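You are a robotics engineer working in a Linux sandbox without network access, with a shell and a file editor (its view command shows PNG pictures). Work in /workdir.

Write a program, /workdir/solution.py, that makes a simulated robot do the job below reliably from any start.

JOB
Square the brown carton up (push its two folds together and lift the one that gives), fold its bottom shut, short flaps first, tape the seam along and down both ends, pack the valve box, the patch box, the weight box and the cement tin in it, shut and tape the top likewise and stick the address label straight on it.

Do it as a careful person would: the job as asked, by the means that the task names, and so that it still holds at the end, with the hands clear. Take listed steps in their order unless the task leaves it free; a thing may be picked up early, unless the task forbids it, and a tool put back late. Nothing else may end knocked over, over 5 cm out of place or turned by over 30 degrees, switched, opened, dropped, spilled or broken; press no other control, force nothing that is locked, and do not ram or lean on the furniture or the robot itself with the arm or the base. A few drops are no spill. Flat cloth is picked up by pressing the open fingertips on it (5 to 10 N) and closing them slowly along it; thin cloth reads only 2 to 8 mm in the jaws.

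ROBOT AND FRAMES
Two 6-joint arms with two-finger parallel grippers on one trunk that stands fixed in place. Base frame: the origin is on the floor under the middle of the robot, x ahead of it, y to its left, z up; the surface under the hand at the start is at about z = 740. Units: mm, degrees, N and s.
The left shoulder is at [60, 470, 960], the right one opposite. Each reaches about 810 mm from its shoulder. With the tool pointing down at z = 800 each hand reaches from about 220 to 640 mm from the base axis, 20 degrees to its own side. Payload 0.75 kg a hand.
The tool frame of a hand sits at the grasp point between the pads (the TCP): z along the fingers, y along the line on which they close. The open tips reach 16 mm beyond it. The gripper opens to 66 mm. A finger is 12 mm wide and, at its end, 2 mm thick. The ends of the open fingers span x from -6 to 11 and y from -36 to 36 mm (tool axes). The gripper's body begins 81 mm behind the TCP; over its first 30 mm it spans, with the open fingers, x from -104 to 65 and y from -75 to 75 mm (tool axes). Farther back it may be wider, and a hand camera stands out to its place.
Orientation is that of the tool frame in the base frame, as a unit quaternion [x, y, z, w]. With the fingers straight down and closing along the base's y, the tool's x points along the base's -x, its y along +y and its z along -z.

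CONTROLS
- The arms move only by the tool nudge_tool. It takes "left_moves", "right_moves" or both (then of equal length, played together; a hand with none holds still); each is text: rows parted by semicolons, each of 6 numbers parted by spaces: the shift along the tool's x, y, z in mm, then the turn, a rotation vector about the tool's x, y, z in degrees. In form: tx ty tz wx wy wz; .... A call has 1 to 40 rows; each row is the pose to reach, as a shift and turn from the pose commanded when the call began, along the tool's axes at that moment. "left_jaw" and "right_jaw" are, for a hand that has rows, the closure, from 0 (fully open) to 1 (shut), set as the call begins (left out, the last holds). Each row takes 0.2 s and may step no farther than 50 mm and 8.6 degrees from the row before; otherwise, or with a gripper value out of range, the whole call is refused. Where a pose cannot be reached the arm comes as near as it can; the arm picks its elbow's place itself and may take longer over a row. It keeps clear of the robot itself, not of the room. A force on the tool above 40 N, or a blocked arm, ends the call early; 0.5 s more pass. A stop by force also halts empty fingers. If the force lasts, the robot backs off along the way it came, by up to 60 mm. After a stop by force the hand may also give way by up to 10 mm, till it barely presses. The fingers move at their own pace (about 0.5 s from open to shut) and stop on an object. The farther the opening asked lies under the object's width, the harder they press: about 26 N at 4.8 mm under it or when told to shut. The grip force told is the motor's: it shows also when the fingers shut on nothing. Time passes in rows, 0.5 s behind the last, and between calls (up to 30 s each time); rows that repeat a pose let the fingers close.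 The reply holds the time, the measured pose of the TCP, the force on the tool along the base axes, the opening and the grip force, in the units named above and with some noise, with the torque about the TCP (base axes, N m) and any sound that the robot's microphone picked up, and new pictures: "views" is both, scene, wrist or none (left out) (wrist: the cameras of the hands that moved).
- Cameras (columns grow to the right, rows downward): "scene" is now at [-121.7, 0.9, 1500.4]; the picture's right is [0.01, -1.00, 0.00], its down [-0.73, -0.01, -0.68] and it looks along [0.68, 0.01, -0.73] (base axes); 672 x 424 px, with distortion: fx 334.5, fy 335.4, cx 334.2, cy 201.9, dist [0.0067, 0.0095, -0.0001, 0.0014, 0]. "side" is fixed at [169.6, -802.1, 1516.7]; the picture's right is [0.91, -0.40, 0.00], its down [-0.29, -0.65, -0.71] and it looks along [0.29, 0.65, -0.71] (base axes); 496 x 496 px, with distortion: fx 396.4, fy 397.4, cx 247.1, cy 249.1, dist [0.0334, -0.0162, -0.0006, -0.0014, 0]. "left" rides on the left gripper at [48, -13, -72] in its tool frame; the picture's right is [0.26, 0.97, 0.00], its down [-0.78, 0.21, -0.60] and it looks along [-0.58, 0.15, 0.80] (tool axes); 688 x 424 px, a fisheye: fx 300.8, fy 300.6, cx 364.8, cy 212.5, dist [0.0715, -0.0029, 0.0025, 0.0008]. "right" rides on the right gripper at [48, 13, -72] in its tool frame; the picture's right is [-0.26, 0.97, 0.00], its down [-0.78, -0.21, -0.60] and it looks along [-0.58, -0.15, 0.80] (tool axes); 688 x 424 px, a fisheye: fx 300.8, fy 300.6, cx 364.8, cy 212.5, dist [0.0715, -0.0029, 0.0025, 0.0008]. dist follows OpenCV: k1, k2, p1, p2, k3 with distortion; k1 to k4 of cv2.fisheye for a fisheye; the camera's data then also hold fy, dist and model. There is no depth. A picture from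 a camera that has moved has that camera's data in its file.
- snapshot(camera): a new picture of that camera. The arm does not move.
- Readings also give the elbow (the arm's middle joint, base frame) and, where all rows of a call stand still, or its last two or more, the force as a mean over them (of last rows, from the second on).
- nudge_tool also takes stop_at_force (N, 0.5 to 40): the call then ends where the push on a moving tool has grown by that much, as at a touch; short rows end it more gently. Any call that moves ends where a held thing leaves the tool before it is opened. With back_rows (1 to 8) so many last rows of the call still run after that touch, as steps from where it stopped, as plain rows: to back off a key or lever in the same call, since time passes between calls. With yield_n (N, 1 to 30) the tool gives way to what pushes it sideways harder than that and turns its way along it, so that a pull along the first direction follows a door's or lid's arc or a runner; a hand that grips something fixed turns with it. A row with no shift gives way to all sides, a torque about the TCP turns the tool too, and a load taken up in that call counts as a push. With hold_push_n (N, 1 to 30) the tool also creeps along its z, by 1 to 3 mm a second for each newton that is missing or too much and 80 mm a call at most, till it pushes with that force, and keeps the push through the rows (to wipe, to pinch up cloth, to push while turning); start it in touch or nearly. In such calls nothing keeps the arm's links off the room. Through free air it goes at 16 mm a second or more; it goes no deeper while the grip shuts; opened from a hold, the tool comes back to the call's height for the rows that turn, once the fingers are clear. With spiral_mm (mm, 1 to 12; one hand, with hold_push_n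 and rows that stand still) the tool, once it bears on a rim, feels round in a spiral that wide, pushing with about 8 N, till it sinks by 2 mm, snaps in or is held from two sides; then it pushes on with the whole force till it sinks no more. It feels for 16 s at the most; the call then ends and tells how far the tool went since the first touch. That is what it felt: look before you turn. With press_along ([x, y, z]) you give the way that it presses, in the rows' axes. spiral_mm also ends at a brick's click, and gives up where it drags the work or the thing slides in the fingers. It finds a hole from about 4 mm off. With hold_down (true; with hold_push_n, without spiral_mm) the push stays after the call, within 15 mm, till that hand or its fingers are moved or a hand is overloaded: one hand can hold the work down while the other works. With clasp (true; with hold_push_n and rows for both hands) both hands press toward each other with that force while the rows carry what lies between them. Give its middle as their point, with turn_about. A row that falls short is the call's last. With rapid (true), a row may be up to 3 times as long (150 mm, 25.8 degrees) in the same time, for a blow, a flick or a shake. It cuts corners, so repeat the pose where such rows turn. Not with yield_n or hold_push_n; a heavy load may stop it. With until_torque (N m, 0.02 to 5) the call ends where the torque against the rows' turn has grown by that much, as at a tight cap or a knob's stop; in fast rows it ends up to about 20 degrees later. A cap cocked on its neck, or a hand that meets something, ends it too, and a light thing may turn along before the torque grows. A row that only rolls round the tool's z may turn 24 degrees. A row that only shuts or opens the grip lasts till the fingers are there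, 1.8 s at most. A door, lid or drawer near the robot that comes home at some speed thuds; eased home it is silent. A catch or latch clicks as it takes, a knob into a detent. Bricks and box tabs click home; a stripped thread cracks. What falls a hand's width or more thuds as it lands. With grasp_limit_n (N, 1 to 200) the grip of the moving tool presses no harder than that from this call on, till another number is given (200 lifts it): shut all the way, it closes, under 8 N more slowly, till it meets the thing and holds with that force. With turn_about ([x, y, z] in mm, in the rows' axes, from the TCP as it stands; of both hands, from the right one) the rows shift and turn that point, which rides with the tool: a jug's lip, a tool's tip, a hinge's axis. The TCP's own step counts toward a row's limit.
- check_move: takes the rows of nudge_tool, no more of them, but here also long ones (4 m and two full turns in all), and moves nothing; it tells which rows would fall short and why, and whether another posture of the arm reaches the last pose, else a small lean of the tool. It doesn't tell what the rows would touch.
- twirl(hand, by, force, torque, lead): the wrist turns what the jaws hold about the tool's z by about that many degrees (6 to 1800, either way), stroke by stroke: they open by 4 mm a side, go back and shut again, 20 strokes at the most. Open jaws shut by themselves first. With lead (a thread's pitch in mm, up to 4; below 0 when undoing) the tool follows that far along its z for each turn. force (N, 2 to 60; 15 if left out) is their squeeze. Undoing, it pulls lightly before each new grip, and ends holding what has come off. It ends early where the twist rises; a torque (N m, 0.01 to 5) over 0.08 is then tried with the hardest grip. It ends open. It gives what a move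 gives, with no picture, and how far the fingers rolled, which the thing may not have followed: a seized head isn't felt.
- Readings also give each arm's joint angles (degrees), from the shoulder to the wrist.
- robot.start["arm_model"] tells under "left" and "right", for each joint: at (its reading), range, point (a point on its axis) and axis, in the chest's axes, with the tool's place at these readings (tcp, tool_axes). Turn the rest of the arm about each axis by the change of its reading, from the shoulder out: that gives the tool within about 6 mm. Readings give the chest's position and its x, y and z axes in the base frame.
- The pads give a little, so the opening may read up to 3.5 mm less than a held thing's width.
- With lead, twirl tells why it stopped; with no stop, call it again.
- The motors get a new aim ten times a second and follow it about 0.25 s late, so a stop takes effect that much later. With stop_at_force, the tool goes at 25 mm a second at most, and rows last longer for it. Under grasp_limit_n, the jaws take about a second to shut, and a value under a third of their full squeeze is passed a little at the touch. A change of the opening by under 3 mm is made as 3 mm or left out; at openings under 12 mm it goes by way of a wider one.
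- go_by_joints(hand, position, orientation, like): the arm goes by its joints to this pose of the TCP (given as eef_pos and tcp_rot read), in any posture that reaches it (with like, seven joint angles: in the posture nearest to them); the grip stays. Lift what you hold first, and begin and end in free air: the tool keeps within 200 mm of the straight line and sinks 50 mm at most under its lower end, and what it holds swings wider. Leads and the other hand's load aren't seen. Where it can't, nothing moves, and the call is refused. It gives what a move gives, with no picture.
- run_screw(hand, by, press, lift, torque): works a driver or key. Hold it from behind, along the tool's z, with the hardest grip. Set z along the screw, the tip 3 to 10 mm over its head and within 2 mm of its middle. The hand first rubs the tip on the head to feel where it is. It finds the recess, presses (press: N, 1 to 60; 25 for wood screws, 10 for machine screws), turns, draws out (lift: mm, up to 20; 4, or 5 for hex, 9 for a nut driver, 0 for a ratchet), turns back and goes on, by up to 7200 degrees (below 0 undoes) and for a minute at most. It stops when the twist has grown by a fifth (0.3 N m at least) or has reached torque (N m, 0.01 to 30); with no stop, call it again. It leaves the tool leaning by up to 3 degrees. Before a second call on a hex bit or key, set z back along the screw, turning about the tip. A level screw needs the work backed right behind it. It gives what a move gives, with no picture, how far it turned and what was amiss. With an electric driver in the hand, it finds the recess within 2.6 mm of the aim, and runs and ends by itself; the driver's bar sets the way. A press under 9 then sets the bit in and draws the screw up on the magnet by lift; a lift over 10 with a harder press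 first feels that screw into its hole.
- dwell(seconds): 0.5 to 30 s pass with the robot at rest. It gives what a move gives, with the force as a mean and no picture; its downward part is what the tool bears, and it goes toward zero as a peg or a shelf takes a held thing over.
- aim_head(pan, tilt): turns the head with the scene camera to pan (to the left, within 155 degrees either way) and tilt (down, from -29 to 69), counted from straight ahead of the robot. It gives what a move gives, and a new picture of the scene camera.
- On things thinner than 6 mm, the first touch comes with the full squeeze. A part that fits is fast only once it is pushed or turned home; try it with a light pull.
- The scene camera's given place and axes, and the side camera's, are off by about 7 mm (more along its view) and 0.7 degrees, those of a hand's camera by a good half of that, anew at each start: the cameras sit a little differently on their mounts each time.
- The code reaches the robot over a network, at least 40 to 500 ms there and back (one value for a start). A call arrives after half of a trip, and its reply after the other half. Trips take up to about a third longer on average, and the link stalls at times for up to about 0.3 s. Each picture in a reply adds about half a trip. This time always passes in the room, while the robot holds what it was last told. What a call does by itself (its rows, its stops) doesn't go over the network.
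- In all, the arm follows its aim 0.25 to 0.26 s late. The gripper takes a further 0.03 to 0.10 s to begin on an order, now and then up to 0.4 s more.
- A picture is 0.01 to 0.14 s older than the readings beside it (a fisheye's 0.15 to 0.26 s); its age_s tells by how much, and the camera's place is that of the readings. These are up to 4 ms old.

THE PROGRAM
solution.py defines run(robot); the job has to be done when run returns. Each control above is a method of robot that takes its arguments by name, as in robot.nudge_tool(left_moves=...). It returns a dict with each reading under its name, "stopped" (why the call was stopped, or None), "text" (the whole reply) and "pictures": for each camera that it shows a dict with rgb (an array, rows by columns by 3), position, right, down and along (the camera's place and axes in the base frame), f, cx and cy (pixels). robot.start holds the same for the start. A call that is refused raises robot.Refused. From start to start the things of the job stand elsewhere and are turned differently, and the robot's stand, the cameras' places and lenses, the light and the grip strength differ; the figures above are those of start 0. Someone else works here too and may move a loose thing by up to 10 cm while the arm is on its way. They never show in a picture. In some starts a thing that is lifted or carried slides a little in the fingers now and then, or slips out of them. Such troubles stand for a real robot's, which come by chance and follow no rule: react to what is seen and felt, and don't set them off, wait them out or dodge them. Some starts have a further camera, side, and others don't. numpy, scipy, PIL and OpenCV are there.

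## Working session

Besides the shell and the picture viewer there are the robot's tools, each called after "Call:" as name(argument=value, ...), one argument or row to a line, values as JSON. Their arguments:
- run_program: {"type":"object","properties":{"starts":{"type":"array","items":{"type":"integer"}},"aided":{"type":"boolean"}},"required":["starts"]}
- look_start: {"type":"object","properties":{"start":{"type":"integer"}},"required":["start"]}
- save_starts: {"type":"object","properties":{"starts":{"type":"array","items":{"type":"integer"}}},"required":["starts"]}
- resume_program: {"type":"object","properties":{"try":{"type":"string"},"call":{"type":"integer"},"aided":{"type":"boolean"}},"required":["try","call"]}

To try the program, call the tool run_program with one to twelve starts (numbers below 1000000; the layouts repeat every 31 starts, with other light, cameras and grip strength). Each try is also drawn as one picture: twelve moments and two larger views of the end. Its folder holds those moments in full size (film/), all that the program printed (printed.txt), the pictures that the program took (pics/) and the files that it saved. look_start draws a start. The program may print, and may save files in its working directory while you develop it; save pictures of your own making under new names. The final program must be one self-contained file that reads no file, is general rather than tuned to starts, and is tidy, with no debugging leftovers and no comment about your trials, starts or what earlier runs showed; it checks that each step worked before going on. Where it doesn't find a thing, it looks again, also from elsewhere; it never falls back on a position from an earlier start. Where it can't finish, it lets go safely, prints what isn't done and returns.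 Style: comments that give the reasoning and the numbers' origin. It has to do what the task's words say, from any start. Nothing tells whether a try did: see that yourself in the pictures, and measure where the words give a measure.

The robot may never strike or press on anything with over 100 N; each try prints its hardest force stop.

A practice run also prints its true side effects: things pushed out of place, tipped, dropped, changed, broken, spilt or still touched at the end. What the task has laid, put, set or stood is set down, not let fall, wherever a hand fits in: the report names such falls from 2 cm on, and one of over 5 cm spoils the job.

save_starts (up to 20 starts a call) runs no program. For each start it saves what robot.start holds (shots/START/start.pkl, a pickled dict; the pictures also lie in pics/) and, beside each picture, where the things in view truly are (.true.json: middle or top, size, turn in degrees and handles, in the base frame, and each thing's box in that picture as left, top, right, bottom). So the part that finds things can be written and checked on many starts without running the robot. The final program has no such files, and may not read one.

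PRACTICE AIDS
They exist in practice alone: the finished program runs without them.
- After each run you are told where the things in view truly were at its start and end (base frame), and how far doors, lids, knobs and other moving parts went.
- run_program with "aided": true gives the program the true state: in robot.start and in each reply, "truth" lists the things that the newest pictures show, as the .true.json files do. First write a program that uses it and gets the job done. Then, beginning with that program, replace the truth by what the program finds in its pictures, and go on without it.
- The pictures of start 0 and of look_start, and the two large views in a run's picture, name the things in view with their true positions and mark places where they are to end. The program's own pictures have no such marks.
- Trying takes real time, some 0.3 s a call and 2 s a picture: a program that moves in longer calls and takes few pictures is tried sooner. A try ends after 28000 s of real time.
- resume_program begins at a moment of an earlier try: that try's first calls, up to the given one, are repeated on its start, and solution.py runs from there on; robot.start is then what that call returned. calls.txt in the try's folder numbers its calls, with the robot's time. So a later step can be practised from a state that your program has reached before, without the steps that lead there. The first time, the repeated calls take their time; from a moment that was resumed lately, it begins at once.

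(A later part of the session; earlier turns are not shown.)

View /workdir/v/a.png

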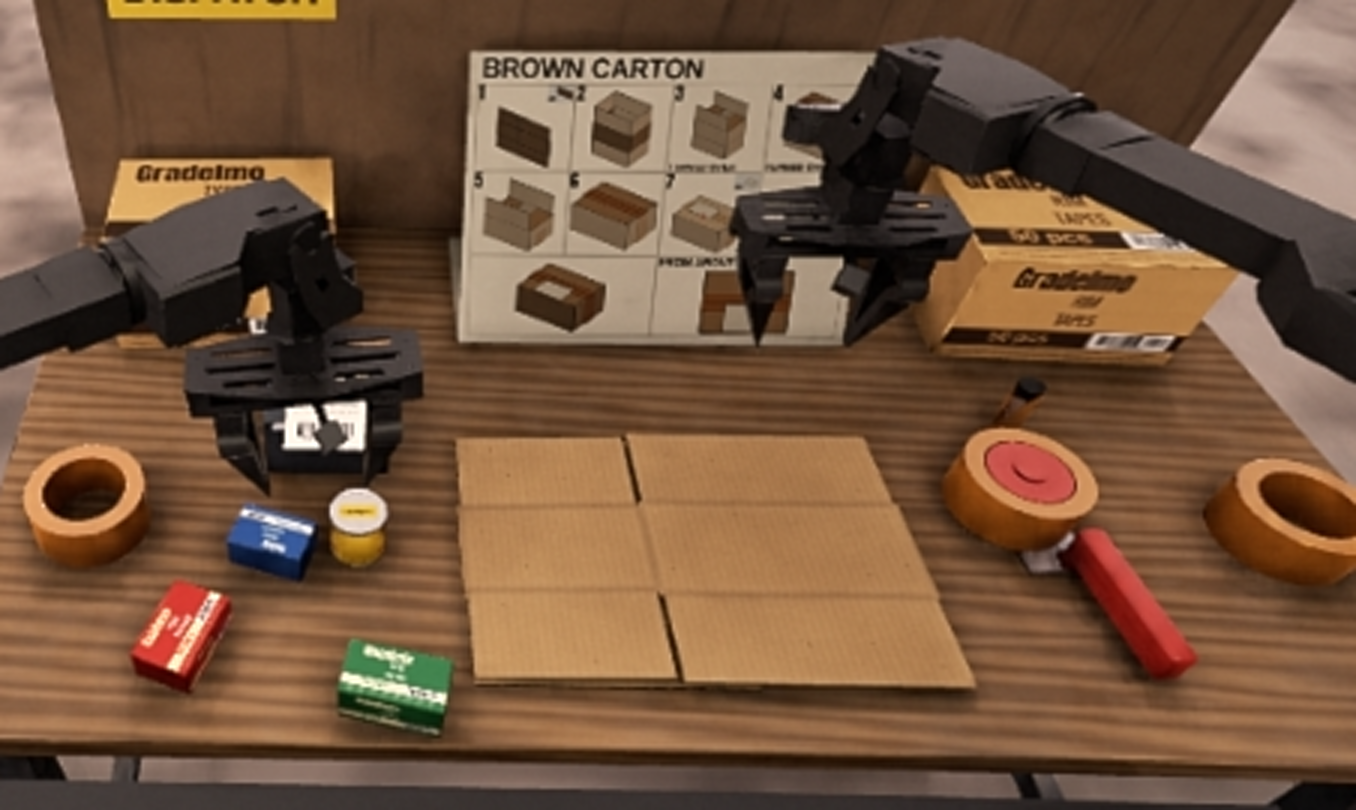

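View /workdir/v/b.png

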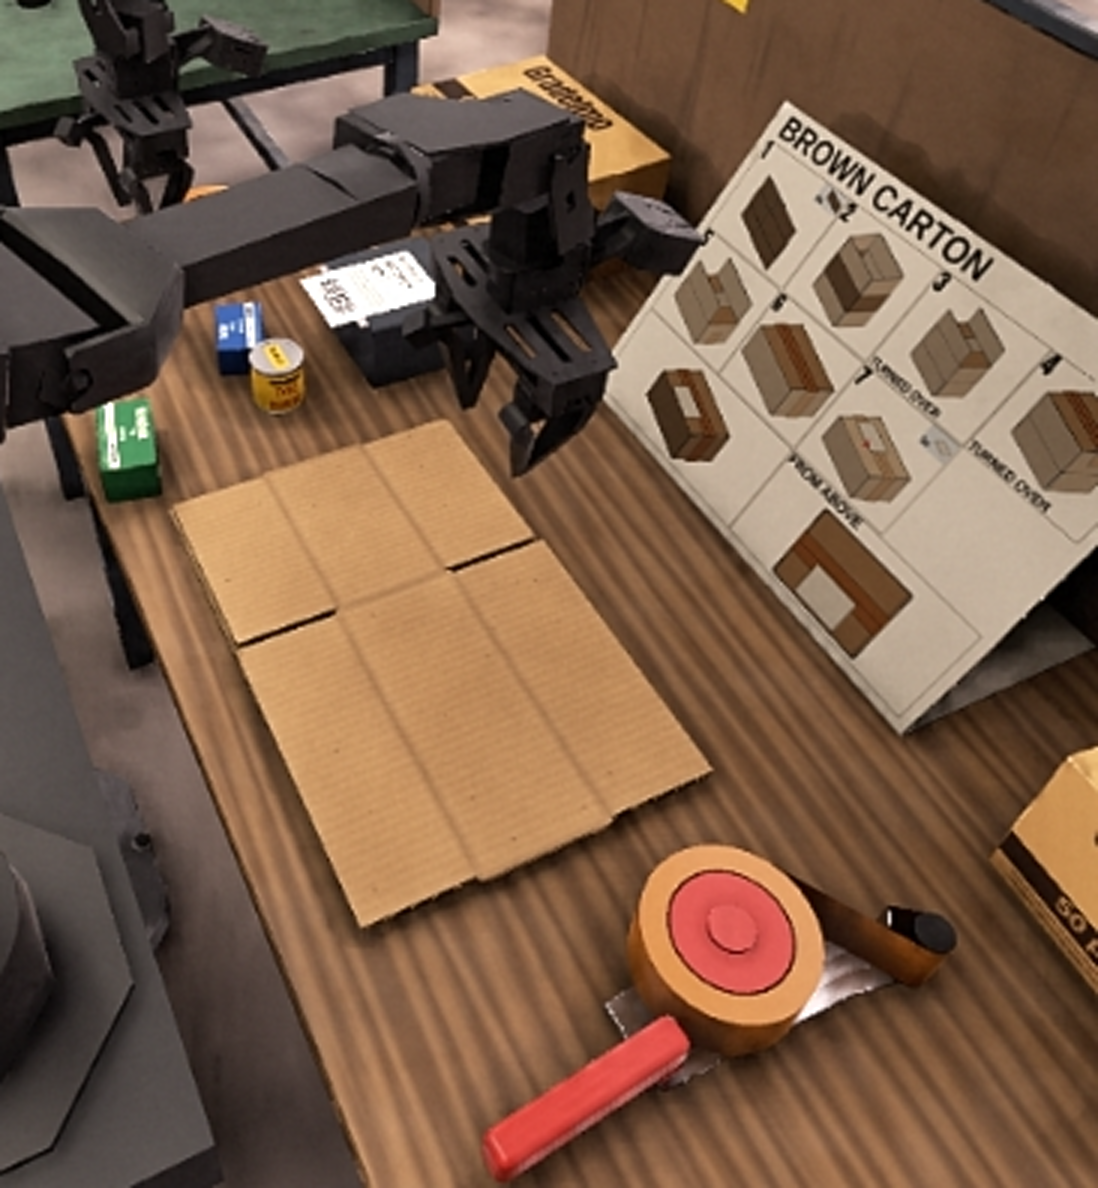

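```bash
cd /workdir; cat > lt.py <<'E'
import json,pickle,glob
def truth(i):
    T={}
    for f in glob.glob(f'/workdir/shots/{i}/pics/*.true.json'):
        for t in json.load(open(f))['things']: T[t['name']]=t
    return T
def start(i): return pickle.load(open(f'/workdir/shots/{i}/start.pkl','rb'))
E
python3 -c "
from lt import *
for i in range(31):
    T=truth(i); s=start(i)
    def g(n):
        if n not in T: return '       none       '
        t=T[n]; return '%4d %4d %3d y%4d'%(*t['centre'],t['yaw'])
    print('%2d'%i,'C',g('brown carton'),'|V',g('valve box'),'|P',g('patch box'),'|W',g('weight box'),'|T',g('cement tin'),'|L',g('address label'),'|G',g('red tape gun'), int('side' in s['pictures']))
done=set()
for i in range(31):
    T=truth(i)
    for n in ['label feeder','red tape gun','spare tape roll']:
        if n in T and n not in done: print(i,T[n]); done.add(n)
for i in range(31):
    T=truth(i)
    print(i,[(n[13:],T[n]['centre'],T[n]['pivot'],T[n]['now']) for n in ['brown carton back wall','brown carton left wall'] if n in T])
"
python3 -c "
from lt import *
import cv2,numpy as np
ims=[start(i)['pictures']['scene']['rgb'][:,:,::-1] for i in range(1,13)]
cv2.imwrite('v/a.png',np.vstack([np.hstack(ims[k:k+3]) for k in range(0,12,3)]))
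"
```

```text
 0 C  440 -215 742 y -90 |V  290  -31 761 y-102 |P  338  147 756 y -21 |W  435   77 757 y  72 |T  445    0 766 y -90 |L  555   30 815 y -90 |G        none        1
 1 C  442 -192 742 y -75 |V  317  270 761 y-166 |P  435  121 756 y 165 |W  407  224 757 y -89 |T  361   26 766 y -94 |L  566  149 815 y -59 |G        none        1
 2 C        none        |V  321   35 761 y  91 |P  338  226 756 y-124 |W  455  152 757 y -18 |T  490   10 766 y -89 |L  554  140 815 y -92 |G  432 -541 769 y   8 1
 3 C  413 -130 742 y -80 |V  333   50 761 y-160 |P  353  274 756 y -58 |W  472   72 757 y-147 |T  344  153 766 y  13 |L  579  173 815 y-105 |G        none        1
 4 C  471 -230 742 y -68 |V  324   -5 761 y -23 |P  563  131 756 y  -5 |W  349  192 757 y 113 |T  453   40 766 y  85 |L  570   14 815 y-121 |G        none        1
 5 C  440 -115 742 y -90 |V  324  154 761 y 171 |P  458  202 756 y-142 |W  332  277 757 y-118 |T  459   62 766 y -36 |L  555  130 815 y -90 |G        none        1
 6 C  427 -146 742 y -83 |V  343  106 761 y-166 |P  340  272 756 y-163 |W  475  225 757 y -70 |T  481   62 766 y-106 |L  588   80 815 y-115 |G        none        1
 7 C  415 -142 742 y -58 |V  355  113 761 y   5 |P  330  277 756 y 165 |W  483  198 757 y-177 |T  462  103 766 y -95 |L  577  112 815 y -98 |G        none        1
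 8 C  393  -13 742 y -90 |V  305  192 761 y -29 |P  346  364 756 y -57 |W  446  322 757 y -13 |T  467  173 766 y-117 |L  568  277 815 y-107 |G        none        1
 9 C        none        |V  310  -60 761 y  78 |P  429  111 756 y-107 |W  335  157 757 y 112 |T  447  -13 766 y -66 |L  557   59 815 y-108 |G        none        1
10 C  490  -65 742 y -90 |V  385  150 761 y  -4 |P  337  284 756 y  94 |W  511  264 757 y -48 |T  504  172 766 y -24 |L  605  180 815 y -90 |G        none        1
11 C  440 -215 742 y -90 |V  335    0 761 y  -4 |P  365  148 756 y 102 |W  491  142 757 y  89 |T  418  -26 766 y  93 |L  555   30 815 y -90 |G        none        1
12 C  440 -115 742 y -90 |V  302   89 761 y-119 |P  333  238 756 y-150 |W  464  136 757 y  27 |T  464   49 766 y-126 |L  555  130 815 y -90 |G        none        1
13 C  464 -140 742 y -74 |V  385   56 761 y   6 |P  348  145 756 y-147 |W  456  179 757 y-136 |T  481   59 766 y -95 |L  607   96 815 y-101 |G        none        1
14 C  471 -230 742 y-119 |V  325  -37 761 y 101 |P  315  192 756 y -40 |W  439  145 757 y 173 |T  499   67 766 y-121 |L  602   46 815 y -83 |G        none        1
15 C  440 -165 742 y -90 |V  332   98 761 y 149 |P  349  224 756 y -69 |W  436  134 757 y  83 |T  445   50 766 y -90 |L  555   80 815 y -90 |G        none        1
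16 C        none        |V  415   45 761 y -94 |P  386  183 756 y -46 |W  568  193 757 y -43 |T  505   10 766 y-160 |L  605   80 815 y -90 |G        none        1
17 C  390 -215 742 y -90 |V  311  -38 761 y -73 |P  297  122 756 y 121 |W  468  155 757 y  -7 |T  388  -56 766 y -10 |L  505   30 815 y -90 |G        none        1
18 C  358 -160 742 y -87 |V  441   71 761 y -70 |P  327  180 756 y -75 |W  435  179 757 y 173 |T  297   71 766 y  60 |L  557   34 815 y -84 |G        none        1
19 C  383 -177 742 y -85 |V  310  129 761 y -22 |P  327  247 756 y   3 |W  453  143 757 y-133 |T  399    9 766 y 175 |L  576   36 815 y-118 |G        none        1
20 C  396 -129 742 y -98 |V  470  227 761 y  78 |P  335   97 756 y  -9 |W  341  291 757 y -93 |T  437   81 766 y -34 |L  582  108 815 y-111 |G        none        1
21 C  515 -186 742 y -92 |V  365   47 761 y   4 |P  403  198 756 y 108 |W  499  138 757 y-173 |T  461    3 766 y  43 |L  600   77 815 y -97 |G        none        1
22 C  467 -269 742 y -97 |V  318  -77 761 y -86 |P  342   25 756 y 169 |W  467  140 757 y  -9 |T  402  -68 766 y-125 |L  572   12 815 y -78 |G        none        1
23 C        none        |V  369   -9 761 y  98 |P  350  126 756 y -87 |W  453   40 757 y 169 |T  538  149 766 y 155 |L  555   30 815 y -90 |G        none        1
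24 C        none        |V  314   68 761 y -11 |P  338  211 756 y -79 |W  474  192 757 y  -9 |T  423   14 766 y 105 |L  513   69 815 y -88 |G        none        1
25 C  419 -111 742 y -82 |V  364   70 761 y  11 |P  320  213 756 y  -4 |W  319  361 757 y -83 |T  432  289 766 y  92 |L  520  164 815 y -83 |G        none        1
26 C  438 -158 742 y-104 |V  376  105 761 y -75 |P  347  258 756 y 142 |W  529  217 757 y  47 |T  478   73 766 y-132 |L  585   82 815 y-100 |G        none        1
27 C  427 -199 742 y-103 |V  310   -1 761 y -17 |P  321  117 756 y 119 |W  422   90 757 y  16 |T  407   -4 766 y 113 |L  559   18 815 y -70 |G        none        1
28 C  440 -215 742 y -90 |V  321   -2 761 y  17 |P  306   87 756 y 172 |W  437  145 757 y -31 |T  424  -18 766 y   8 |L  555   30 815 y -90 |G        none        1
29 C        none        |V  355   37 761 y  76 |P  380  197 756 y   2 |W  509  167 757 y   4 |T  459   40 766 y  43 |L  588   48 815 y -81 |G        none        1
30 C  422 -121 742 y -88 |V  309   78 761 y-156 |P  336  202 756 y 124 |W  451  237 757 y 159 |T  414   82 766 y  55 |L  551  187 815 y -96 |G        none        1
2 {'name': 'red tape gun', 'centre': [432.0, -541.0, 769.0], 'size': [307.0, 125.0, 58.0], 'yaw': 8.0, 'tilt': 0, 'foot_top_z': [740.0, 798.0], 'handles': [[342.0, -572.0, 769.0]], 'box': [-7, 34, 77, 160]}
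2 {'name': 'spare tape roll', 'centre': [470.0, 300.0, 764.0], 'size': [108.0, 108.0, 48.0], 'yaw': -90.0, 'tilt': 0, 'foot_top_z': [740.0, 788.0], 'box': [436, 185, 493, 253]}
4 {'name': 'label feeder', 'centre': [592.0, 1.0, 777.0], 'size': [120.0, 118.0, 75.0], 'yaw': -121.0, 'tilt': 0, 'foot_top_z': [740.0, 815.0]}
0 [('back wall', [440.0, -385.0, 752.0], [440.0, -505.0, 750.0], 178.0), ('left wall', [440.0, -180.0, 749.0], [440.0, -265.0, 750.0], 2.0)]
1 [('back wall', [486.0, -356.0, 752.0], [517.0, -471.0, 750.0], 178.0), ('left wall', [433.0, -158.0, 749.0], [455.0, -240.0, 750.0], 2.0)]
2 [('back wall', [477.0, -335.0, 752.0], [493.0, -453.0, 750.0], 178.0), ('left wall', [449.0, -132.0, 749.0], [460.0, -216.0, 750.0], 2.0)]
3 [('back wall', [444.0, -297.0, 752.0], [466.0, -415.0, 750.0], 178.0), ('left wall', [407.0, -95.0, 749.0], [422.0, -179.0, 750.0], 2.0)]
4 [('back wall', [535.0, -388.0, 752.0], [579.0, -499.0, 750.0], 178.0), ('left wall', [458.0, -198.0, 749.0], [490.0, -276.0, 750.0], 2.0)]
5 [('back wall', [440.0, -285.0, 752.0], [440.0, -405.0, 750.0], 178.0), ('left wall', [440.0, -80.0, 749.0], [440.0, -165.0, 750.0], 2.0)]
6 [('back wall', [446.0, -315.0, 752.0], [460.0, -434.0, 750.0], 178.0), ('left wall', [423.0, -111.0, 749.0], [433.0, -196.0, 750.0], 2.0)]
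7 [('back wall', [504.0, -287.0, 752.0], [567.0, -389.0, 750.0], 178.0), ('left wall', [396.0, -113.0, 749.0], [441.0, -185.0, 750.0], 2.0)]
8 [('back wall', [392.0, -183.0, 752.0], [391.0, -303.0, 750.0], 178.0), ('left wall', [394.0, 22.0, 749.0], [393.0, -63.0, 750.0], 2.0)]
9 [('back wall', [547.0, -398.0, 752.0], [559.0, -517.0, 750.0], 178.0), ('left wall', [525.0, -194.0, 749.0], [534.0, -279.0, 750.0], 2.0)]
10 [('back wall', [490.0, -235.0, 752.0], [490.0, -355.0, 750.0], 178.0), ('left wall', [490.0, -30.0, 749.0], [490.0, -115.0, 750.0], 2.0)]
11 [('back wall', [440.0, -385.0, 752.0], [440.0, -505.0, 750.0], 178.0), ('left wall', [440.0, -180.0, 749.0], [440.0, -265.0, 750.0], 2.0)]
12 [('back wall', [440.0, -285.0, 752.0], [440.0, -405.0, 750.0], 178.0), ('left wall', [440.0, -80.0, 749.0], [440.0, -165.0, 750.0], 2.0)]
13 [('back wall', [510.0, -304.0, 752.0], [542.0, -420.0, 750.0], 178.0), ('left wall', [455.0, -107.0, 749.0], [478.0, -188.0, 750.0], 2.0)]
14 [('back wall', [390.0, -379.0, 752.0], [332.0, -485.0, 750.0], 178.0), ('left wall', [487.0, -199.0, 749.0], [447.0, -274.0, 750.0], 2.0)]
15 [('back wall', [440.0, -335.0, 752.0], [440.0, -455.0, 750.0], 178.0), ('left wall', [440.0, -130.0, 749.0], [440.0, -215.0, 750.0], 2.0)]
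16 [('back wall', [490.0, -335.0, 752.0], [490.0, -455.0, 750.0], 178.0), ('left wall', [490.0, -130.0, 749.0], [490.0, -215.0, 750.0], 2.0)]
17 [('back wall', [390.0, -385.0, 752.0], [390.0, -505.0, 750.0], 178.0), ('left wall', [390.0, -180.0, 749.0], [390.0, -265.0, 750.0], 2.0)]
18 [('back wall', [367.0, -329.0, 752.0], [374.0, -449.0, 750.0], 178.0), ('left wall', [356.0, -125.0, 749.0], [361.0, -210.0, 750.0], 2.0)]
19 [('back wall', [398.0, -346.0, 752.0], [408.0, -466.0, 750.0], 178.0), ('left wall', [380.0, -142.0, 749.0], [388.0, -227.0, 750.0], 2.0)]
20 [('back wall', [373.0, -297.0, 752.0], [356.0, -416.0, 750.0], 178.0), ('left wall', [401.0, -94.0, 749.0], [389.0, -178.0, 750.0], 2.0)]
21 [('back wall', [510.0, -356.0, 752.0], [507.0, -476.0, 750.0], 178.0), ('left wall', [516.0, -151.0, 749.0], [513.0, -236.0, 750.0], 2.0)]
22 [('back wall', [445.0, -437.0, 752.0], [430.0, -556.0, 750.0], 178.0), ('left wall', [471.0, -234.0, 749.0], [460.0, -318.0, 750.0], 2.0)]
23 [('back wall', [461.0, -381.0, 752.0], [434.0, -498.0, 750.0], 178.0), ('left wall', [506.0, -181.0, 749.0], [487.0, -264.0, 750.0], 2.0)]
24 [('back wall', [467.0, -344.0, 752.0], [458.0, -464.0, 750.0], 178.0), ('left wall', [483.0, -140.0, 749.0], [476.0, -224.0, 750.0], 2.0)]
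25 [('back wall', [442.0, -279.0, 752.0], [458.0, -398.0, 750.0], 178.0), ('left wall', [414.0, -76.0, 749.0], [426.0, -160.0, 750.0], 2.0)]
26 [('back wall', [397.0, -323.0, 752.0], [367.0, -439.0, 750.0], 178.0), ('left wall', [447.0, -124.0, 749.0], [426.0, -206.0, 750.0], 2.0)]
27 [('back wall', [388.0, -364.0, 752.0], [361.0, -481.0, 750.0], 178.0), ('left wall', [435.0, -165.0, 749.0], [415.0, -248.0, 750.0], 2.0)]
28 [('back wall', [440.0, -385.0, 752.0], [440.0, -505.0, 750.0], 178.0), ('left wall', [440.0, -180.0, 749.0], [440.0, -265.0, 750.0], 2.0)]
29 [('back wall', [531.0, -326.0, 752.0], [531.0, -446.0, 750.0], 178.0), ('left wall', [532.0, -121.0, 749.0], [531.0, -206.0, 750.0], 2.0)]
30 [('back wall', [429.0, -291.0, 752.0], [434.0, -411.0, 750.0], 178.0), ('left wall', [420.0, -86.0, 749.0], [424.0, -171.0, 750.0], 2.0)]
```

View /workdir/v/a.png

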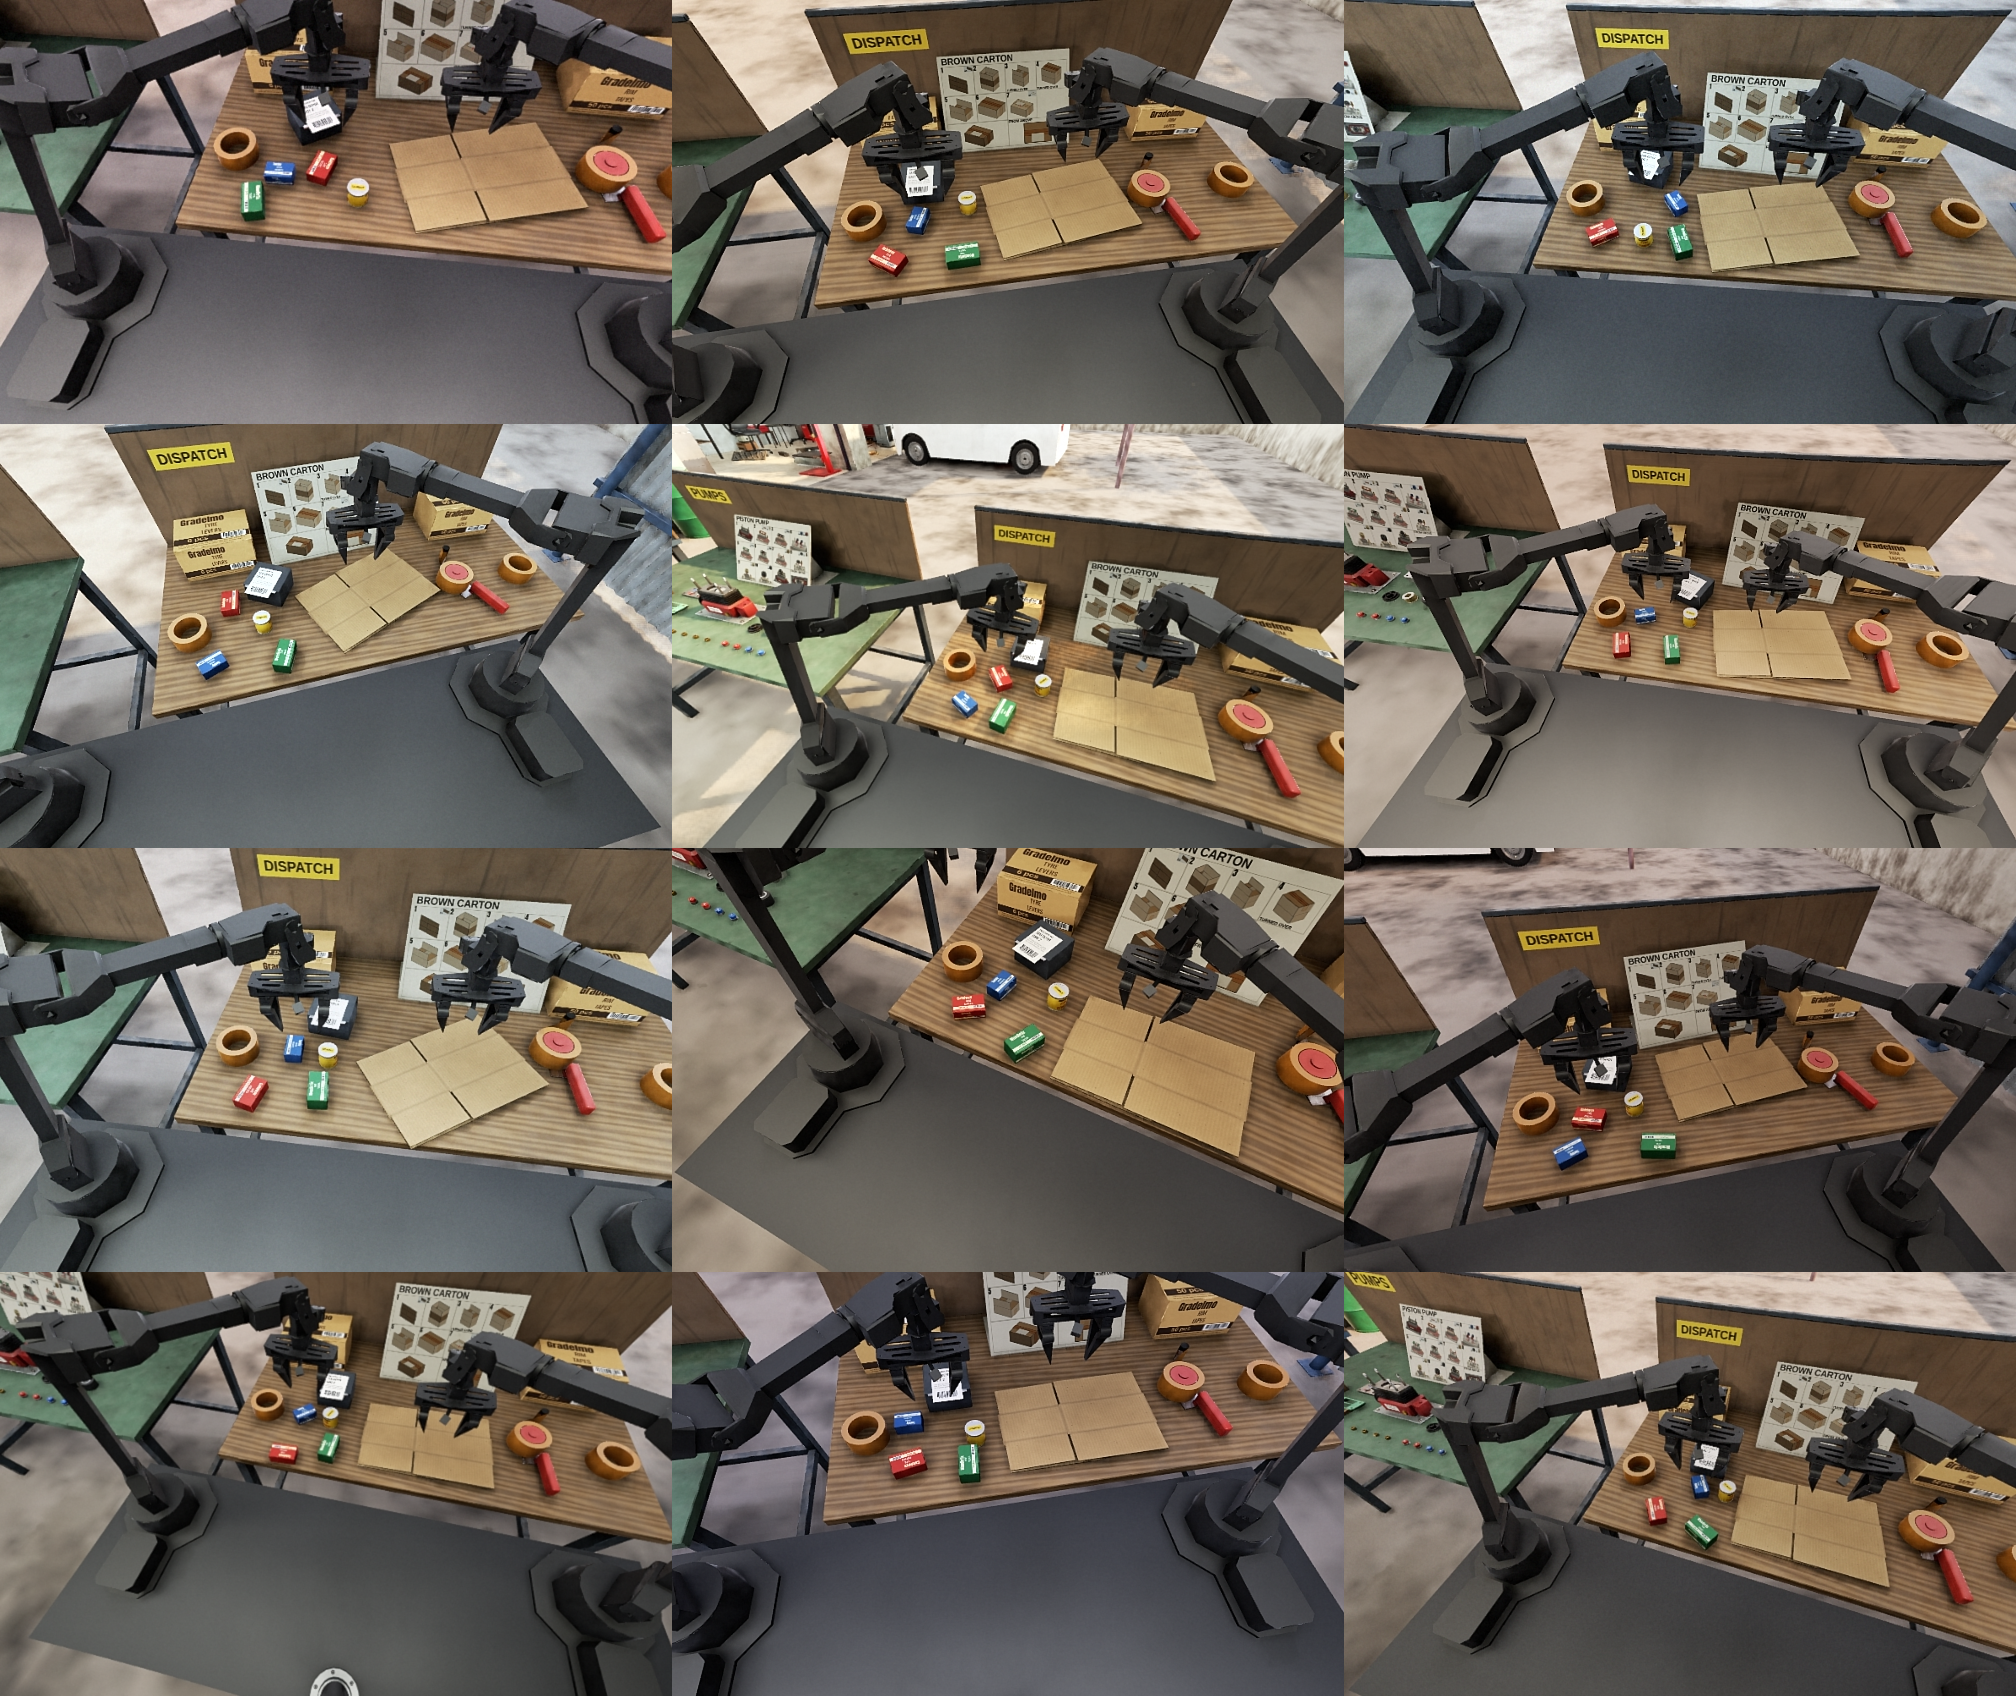

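```bash
cd /workdir; cat > kin.py <<'E'
import numpy as np
from scipy.spatial.transform import Rotation as Rot
def rv(v): return Rot.from_rotvec(np.radians(v)).as_matrix()
def fk_model(m,q):
    R=np.eye(3); t=np.zeros(3)
    for i in range(7):
        a=np.array(m['axis'][i],float)
        if not a.any(): continue
        a/=np.linalg.norm(a)
        p=np.array(m['point'][i],float)
        Ri=rv(a*(q[i]-m['at'][i])); ti=p-Ri@p
        t=R@ti+t; R=R@Ri
    return R@np.array(m['tcp'])+t+[0,0,960], R@np.array(m['tool_axes']).T
if __name__=='__main__':
    from lt import *
    np.set_printoptions(precision=3,suppress=True)
    for i in [0,4]:
      s=start(i)
      for h in ['left','right']:
        m=s['arm_model'][h]
        for q in ([0,0,0,90,0,0,0],[0,0,0,0,0,0,0],[10,0,0,90,0,0,0],[0,0,0,90,0,90,0],[0,0,0,90,30,90,0],[0,0,0,90,0,90,30]):
            p,R=fk_model(m,q); print(h,q,p,R.T.round(2).tolist())
        P=np.array(m['point']); print(np.linalg.norm(P[3]-P[1]),np.linalg.norm(P[5]-P[3]),np.linalg.norm(np.array(m['tcp'])-P[5]))
E
python3 kin.py
```

```text
left [0, 0, 0, 90, 0, 0, 0] [ 619.243  470.005 1260.002] [[0.0, -0.0, -1.0], [0.0, 1.0, -0.0], [1.0, -0.0, 0.0]]
left [0, 0, 0, 0, 0, 0, 0] [ 119.515  470.066 1759.674] [[1.0, -0.0, 0.0], [0.0, 1.0, -0.0], [-0.0, 0.0, 1.0]]
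left [10, 0, 0, 90, 0, 0, 0] [ 610.748  372.894 1260.002] [[0.0, -0.0, -1.0], [0.17, 0.98, -0.0], [0.98, -0.17, 0.0]]
left [0, 0, 0, 90, 0, 90, 0] [ 419.538  470.023 1060.271] [[-1.0, -0.0, -0.0], [-0.0, 1.0, 0.0], [0.0, 0.0, -1.0]]
left [0, 0, 0, 90, 30, 90, 0] [ 419.537  370.176 1086.976] [[-1.0, -0.0, -0.0], [-0.0, 0.87, -0.5], [0.0, -0.5, -0.87]]
left [0, 0, 0, 90, 0, 90, 30] [ 419.545  470.016 1060.271] [[-0.87, -0.5, -0.0], [-0.5, 0.87, 0.0], [0.0, 0.0, -1.0]]
305.82586548557333 299.98249948955356 199.7181514034215
right [0, 0, 0, 90, 0, 0, 0] [ 619.271 -469.913 1260.021] [[0.0, 0.0, -1.0], [-0.0, 1.0, 0.0], [1.0, 0.0, 0.0]]
right [0, 0, 0, 0, 0, 0, 0] [ 119.569 -469.924 1759.628] [[1.0, 0.0, 0.0], [-0.0, 1.0, -0.0], [-0.0, 0.0, 1.0]]
right [10, 0, 0, 90, 0, 0, 0] [ 610.76  -372.798 1260.021] [[0.0, 0.0, -1.0], [-0.17, 0.98, 0.0], [0.98, 0.17, 0.0]]
right [0, 0, 0, 90, 0, 90, 0] [ 419.634 -469.918 1060.233] [[-1.0, 0.0, -0.0], [0.0, 1.0, 0.0], [0.0, 0.0, -1.0]]
right [0, 0, 0, 90, 30, 90, 0] [ 419.637 -370.068 1087.003] [[-1.0, 0.0, -0.0], [0.0, 0.87, 0.5], [0.0, 0.5, -0.87]]
right [0, 0, 0, 90, 0, 90, 30] [ 419.648 -469.977 1060.233] [[-0.87, 0.5, -0.0], [0.5, 0.87, -0.0], [0.0, -0.0, -1.0]]
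305.8399744964677 299.9419610524676 199.712743709559
left [0, 0, 0, 90, 0, 0, 0] [ 619.247  469.915 1260.063] [[0.0, -0.0, -1.0], [-0.0, 1.0, -0.0], [1.0, 0.0, 0.0]]
left [0, 0, 0, 0, 0, 0, 0] [ 119.424  469.925 1759.658] [[1.0, -0.0, 0.0], [0.0, 1.0, -0.0], [-0.0, 0.0, 1.0]]
left [10, 0, 0, 90, 0, 0, 0] [ 610.736  372.804 1260.063] [[0.0, -0.0, -1.0], [0.17, 0.98, -0.0], [0.98, -0.17, 0.0]]
left [0, 0, 0, 90, 0, 90, 0] [ 419.68   469.93  1060.329] [[-1.0, -0.0, -0.0], [-0.0, 1.0, 0.0], [0.0, 0.0, -1.0]]
left [0, 0, 0, 90, 30, 90, 0] [ 419.681  370.12  1087.093] [[-1.0, -0.0, -0.0], [-0.0, 0.87, -0.5], [0.0, -0.5, -0.87]]
left [0, 0, 0, 90, 0, 90, 30] [ 419.71   469.979 1060.329] [[-0.87, -0.5, -0.0], [-0.5, 0.87, 0.0], [0.0, 0.0, -1.0]]
305.8012589902141 300.0587609119254 199.6501440019516
right [0, 0, 0, 90, 0, 0, 0] [ 619.285 -470.015 1259.951] [[0.0, 0.0, -1.0], [0.0, 1.0, 0.0], [1.0, -0.0, 0.0]]
right [0, 0, 0, 0, 0, 0, 0] [ 119.618 -469.979 1759.685] [[1.0, 0.0, 0.0], [-0.0, 1.0, 0.0], [-0.0, -0.0, 1.0]]
right [10, 0, 0, 90, 0, 0, 0] [ 610.791 -372.896 1259.951] [[0.0, 0.0, -1.0], [-0.17, 0.98, 0.0], [0.98, 0.17, 0.0]]
right [0, 0, 0, 90, 0, 90, 0] [ 419.587 -469.982 1060.227] [[-1.0, 0.0, -0.0], [0.0, 1.0, 0.0], [0.0, 0.0, -1.0]]
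right [0, 0, 0, 90, 30, 90, 0] [ 419.591 -370.089 1086.983] [[-1.0, 0.0, -0.0], [0.0, 0.87, 0.5], [0.0, 0.5, -0.87]]
right [0, 0, 0, 90, 0, 90, 30] [ 419.588 -470.005 1060.227] [[-0.87, 0.5, -0.0], [0.5, 0.87, -0.0], [0.0, -0.0, -1.0]]
305.84435584133314 299.98928314191494 199.71126658253408
```

```bash
cd /workdir; cat > base.py <<'E'
import math
import time

import cv2
import numpy as np
from scipy import ndimage
from scipy.optimize import least_squares
from scipy.spatial.transform import Rotation

L, R = "left", "right"
X, Y, Z = np.eye(3)
TABLE = 740.0
SHOULDER = {L: np.array([60.0, 470.0, 960.0]), R: np.array([60.0, -470.0, 960.0])}
MIRROR = {L: -1.0, R: 1.0}
UPPER = np.array([59.55, 0.0, 300.0])
FOREARM, WRIST = 300.0, 199.7
Q_LO = np.array([-175.0, -104, 2, -175, -105, -175])
Q_HI = np.array([175.0, 70, 178, 175, 126, 175])


def vec(*a):
    return np.array(a, float)


def unit(v):
    v = np.asarray(v, float)
    return v / np.linalg.norm(v)


def norm(v):
    return float(np.linalg.norm(v))


def rot(axis, deg):
    x, y, z = unit(axis)
    a = math.radians(deg)
    k = np.array([[0, -z, y], [z, 0, -x], [-y, x, 0]])
    return np.eye(3) + math.sin(a) * k + (1 - math.cos(a)) * k @ k


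def rotv(v):
    a = norm(v)
    return np.eye(3) if a < 1e-9 else rot(v, a)


def logr(m):
    return np.degrees(Rotation.from_matrix(m).as_rotvec())


def pose(p=(0, 0, 0), r=None):
    t = np.eye(4)
    t[:3, 3] = p
    if r is not None:
        t[:3, :3] = r
    return t


def inv(t):
    return pose(-t[:3, :3].T @ t[:3, 3], t[:3, :3].T)


def at(t, p):
    return np.asarray(p, float) @ t[:3, :3].T + t[:3, 3]


def shifted(t, d):
    return pose(t[:3, 3] + d, t[:3, :3])


def turned(t, r, about):
    return pose(about + r @ (t[:3, 3] - about), r @ t[:3, :3])


def axes(z, y=None, x=None):
    z = unit(z)
    if y is None:
        y = np.cross(z, x)
    y = unit(y - z * np.dot(y, z))
    return np.column_stack([np.cross(y, z), y, z])


def blend(a, b, s):
    return pose(a[:3, 3] * (1 - s) + b[:3, 3] * s, a[:3, :3] @ rotv(s * logr(a[:3, :3].T @ b[:3, :3])))


def gap(a, b):
    return norm(a[:3, 3] - b[:3, 3]), norm(logr(a[:3, :3].T @ b[:3, :3]))


def wrap(a, period=360.0):
    return (a + period / 2) % period - period / 2


def links(hand, q):
    m = MIRROR[hand]
    r2 = rot(Z, m * q[0]) @ rot(Y, q[1])
    r3 = r2 @ rot(Y, q[2])
    elbow = SHOULDER[hand] + r2 @ UPPER
    wrist = elbow + r3[:, 2] * FOREARM
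    r6 = r3 @ rot(Z, m * q[3]) @ rot(Y, q[4]) @ rot(Z, m * q[5])
    return elbow, wrist, pose(wrist + r6[:, 2] * WRIST, r6)


def fk(hand, q):
    return links(hand, q)[2]


def ik_all(hand, t):
    m = MIRROR[hand]
    w = t[:3, 3] - WRIST * t[:3, 2] - SHOULDER[hand]
    d, up = norm(w), norm(UPPER)
    c = (d * d - up * up - FOREARM ** 2) / (2 * up * FOREARM)
    if abs(c) > 1:
        return []
    bend = math.acos(c)
    knee = math.atan2(UPPER[0], UPPER[2])
    q1 = math.degrees(math.atan2(w[1], w[0]))
    q2 = math.degrees(math.atan2(math.hypot(w[0], w[1]), w[2]) - knee
                      - math.atan2(FOREARM * math.sin(bend), up + FOREARM * math.cos(bend)))
    q3 = math.degrees(bend + knee)
    r = (rot(Z, q1) @ rot(Y, q2 + q3)).T @ t[:3, :3]
    out = []
    for s in (1, -1):
        q5 = s * math.degrees(math.acos(np.clip(r[2, 2], -1, 1)))
        q4 = math.degrees(math.atan2(s * r[1, 2], s * r[0, 2]))
        q6 = math.degrees(math.atan2(s * r[2, 1], -s * r[2, 0]))
        q = vec(m * q1, q2, q3, m * q4, q5, m * q6)
        if np.all(q >= Q_LO) and np.all(q <= Q_HI):
            out.append(q)
    return out


def ik(hand, t, near=None):
    qs = ik_all(hand, t)
    if not qs:
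        return None
    near = vec(0, 0, 90, 0, 60, 0) if near is None else near
    return min(qs, key=lambda q: np.abs(q - near)[3:].sum())
E
cat > exp0.py <<'E'
class Bot:
    def __init__(s, robot):
        s.r = robot
        s.take(robot.start)
        s.cmd = {h: s.pose[h].copy() for h in (L, R)}
    def take(s, o):
        s.o = o
        s.pose = {h: pose(o[h + "_eef_pos"], Rotation.from_quat(o[h + "_tcp_rot"]).as_matrix()) for h in (L, R)}
        s.q = {h: np.delete(np.array(o[h + "_joint angles"], float), 2) for h in (L, R)}
    def send(s, paths, **kw):
        n = max(len(p) for p in paths.values())
        for i in range(0, n, 40):
            args = {}
            for h, p in paths.items():
                p = (list(p) + [p[-1]] * n)[i:min(n, i + 40)]
                c = inv(s.cmd[h])
                args[h + "_moves"] = ";".join(" ".join("%.2f" % v for v in np.r_[(c @ t)[:3, 3], logr((c @ t)[:3, :3])]) for t in p)
                s.cmd[h] = p[-1]
            o = s.r.nudge_tool(**args, **kw)
            s.take(o)
            if o["stopped"]:
                print("STOP", o["text"]); break
        return o
    def line(s, a, b, mm=40, deg=8):
        d, r = gap(a, b)
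        n = max(1, math.ceil(max(d / mm, r / deg)))
        return [blend(a, b, (i + 1) / n) for i in range(n)]
    def joint_path(s, h, t):
        q0 = ik(h, s.cmd[h], s.q[h]); q1 = ik(h, t, q0)
        assert q1 is not None, "no ik"
        n = 2
        while True:
            p = [fk(h, q0 + (q1 - q0) * i / n) for i in range(n + 1)]
            if all(gap(a, b)[0] < 45 and gap(a, b)[1] < 8 for a, b in zip(p, p[1:])): return p[1:]
            n += 1
    def rep(s, tag=""):
        for h in (L, R):
            print(tag, h, "cmd", s.cmd[h][:3, 3].round(1), "err", (s.pose[h][:3, 3] - s.cmd[h][:3, 3]).round(1), logr(s.pose[h][:3, :3] @ s.cmd[h][:3, :3].T).round(1), "F", s.o[h + "_ft_force"], "q", s.q[h])

CAM = {L: pose((48, -13, -72), axes((-0.58, 0.15, 0.80), vec(-0.78, 0.21, -0.60))), R: pose((48, 13, -72), axes((-0.58, -0.15, 0.80), vec(-0.78, -0.21, -0.60)))}
def look(h, eye, target, far):
    return pose(eye, axes(np.subtract(target, eye), np.array(far, float))) @ inv(CAM[h])

def run(robot):
    b = Bot(robot)
    park = {L: pose((300, 560, 1050), axes(-Z, Y)), R: pose((300, -700, 1050), axes(-Z, Y))}
    o = b.send({h: b.joint_path(h, park[h]) for h in (L, R)}, views="scene")
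    print(o["text"]); print({k: v for k, v in o.items() if k not in ("text", "pictures")})
    b.rep()
    o = robot.aim_head(pan=-12, tilt=50); print(o["text"])
    views = [(look(L, (430, 60, 960), (560, 30, 800), X), look(R, (560, -270, 1000), (760, -270, 860), Z)),
             (look(L, (420, 200, 860), (560, 30, 790), -Y), look(R, (420, -620, 980), (440, -620, 740), X)),
             (look(L, (400, 30, 860), (560, 30, 800), Z), look(R, (530, -620, 900), (540, -620, 740), X)),
             (look(L, (400, 100, 1000), (400, 100, 740), X), look(R, (520, -470, 860), (540, -620, 770), -Y)),
             (look(L, (400, 100, 1000), (400, 100, 740), X), look(R, (520, -760, 860), (540, -620, 770), Y)),
             ]
    for tl, tr in views:
        try:
            o = b.send({L: b.joint_path(L, tl), R: b.joint_path(R, tr)}, views="both")
        except AssertionError as e:
            print("no ik", ik(L, tl), ik(R, tr)); continue
        b.rep()
        print(o.get("truth"))
E
cat base.py exp0.py > solution.py
python3 - <<'E'
exec(open('/workdir/solution.py').read())
np.set_printoptions(precision=1,suppress=True)
views = [(look(L, (430, 60, 960), (560, 30, 800), X), look(R, (560, -270, 1000), (760, -270, 860), Z)),
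             (look(L, (420, 200, 860), (560, 30, 790), -Y), look(R, (420, -620, 980), (440, -620, 740), X)),
             (look(L, (400, 30, 860), (560, 30, 800), Z), look(R, (530, -620, 900), (540, -620, 740), X)),
             (look(L, (400, 100, 1000), (400, 100, 740), X), look(R, (520, -470, 860), (540, -620, 770), -Y)),
             (look(L, (400, 100, 1000), (400, 100, 740), X), look(R, (520, -760, 860), (540, -620, 770), Y)),
             ]
for a,b in views: print(a[:3,3],a[:3,2],ik(L,a),b[:3,3],b[:3,2],ik(R,b))
from lt import *
s=start(0)
for h in (L,R):
    q=np.delete(s['arm_model'][h]['at'],2); print(fk(h,q)[:3,3],s[h+'_eef_pos'],ik(h,fk(h,q)),q)
E
```

```text
[481.9  47.6 890.7] [ 0.  -0.2 -1. ] [42.9 50.1 43.7  6.5 77.9 27.3] [ 629.7 -270.6  947.1] [ 0.3 -0.  -1. ] [21.5 42.2 48.9 -7.2 72.2  7.9]
[475.4 137.9 832.9] [ 0.9 -0.2 -0.4] [  51.    34.6  112.9 -121.9   42.2   50. ] [ 423.9 -620.6  892.6] [-0.5 -0.  -0.8] [-17.7  33.7  78.8  -9.6  98.2 -31.4]
[480.7  30.6 826.2] [ 0.5  0.  -0.8] [ 54.6  48.7  64.6 -34.2  51.9  57.8] [ 532.1 -620.6  812.5] [-0.5 -0.  -0.8] [-14.4  69.6  25.9  -9.1 116.5 -31.1]
[396.6 100.6 912.6] [-0.6  0.  -0.8] [ 39.1  59.   29.2  25.4 119.5  31.3] [ 530.  -542.7  812.4] [ 0.2 -0.4 -0.9] [  0.1  30.3 100.3 -33.2  42.3 101.2]
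[396.6 100.6 912.6] [-0.6  0.  -0.8] [ 39.1  59.   29.2  25.4 119.5  31.3] [ 531.6 -688.8  810.5] [ 0.2  0.3 -0.9] [ -33.7   44.1   73.8   25.9   65.4 -152.3]
[352.2  35.5 958.9] [352.1, 35.4, 958.8] [56.1 36.5 54.8 -0.  89.4 56. ] [56.1 36.5 54.8 -0.  89.4 56. ]
[ 474.4 -337.9  989.5] [474.4, -337.7, 989.4] [17.7 16.1 82.1  0.  82.5 17.6] [17.7 16.1 82.1  0.1 82.5 17.6]
```

```bash
cd /workdir; python3 - <<'E'
s=open('exp0.py').read()
s=s.replace("(420, 200, 860), (560, 30, 790)","(420, 230, 900), (560, 30, 790)").replace("(400, 30, 860), (560, 30, 800)","(360, 30, 890), (560, 30, 800)").replace("(530, -620, 900), (540","(530, -620, 950), (540").replace("(520, -470, 860)","(520, -440, 900)").replace("(520, -760, 860)","(520, -790, 910)").replace("(560, -270, 1000), (760, -270, 860)","(530, -270, 1000), (760, -270, 860)")
open('exp0.py','w').write(s)
E
cat base.py exp0.py > solution.py
```

```text
(no output)
```

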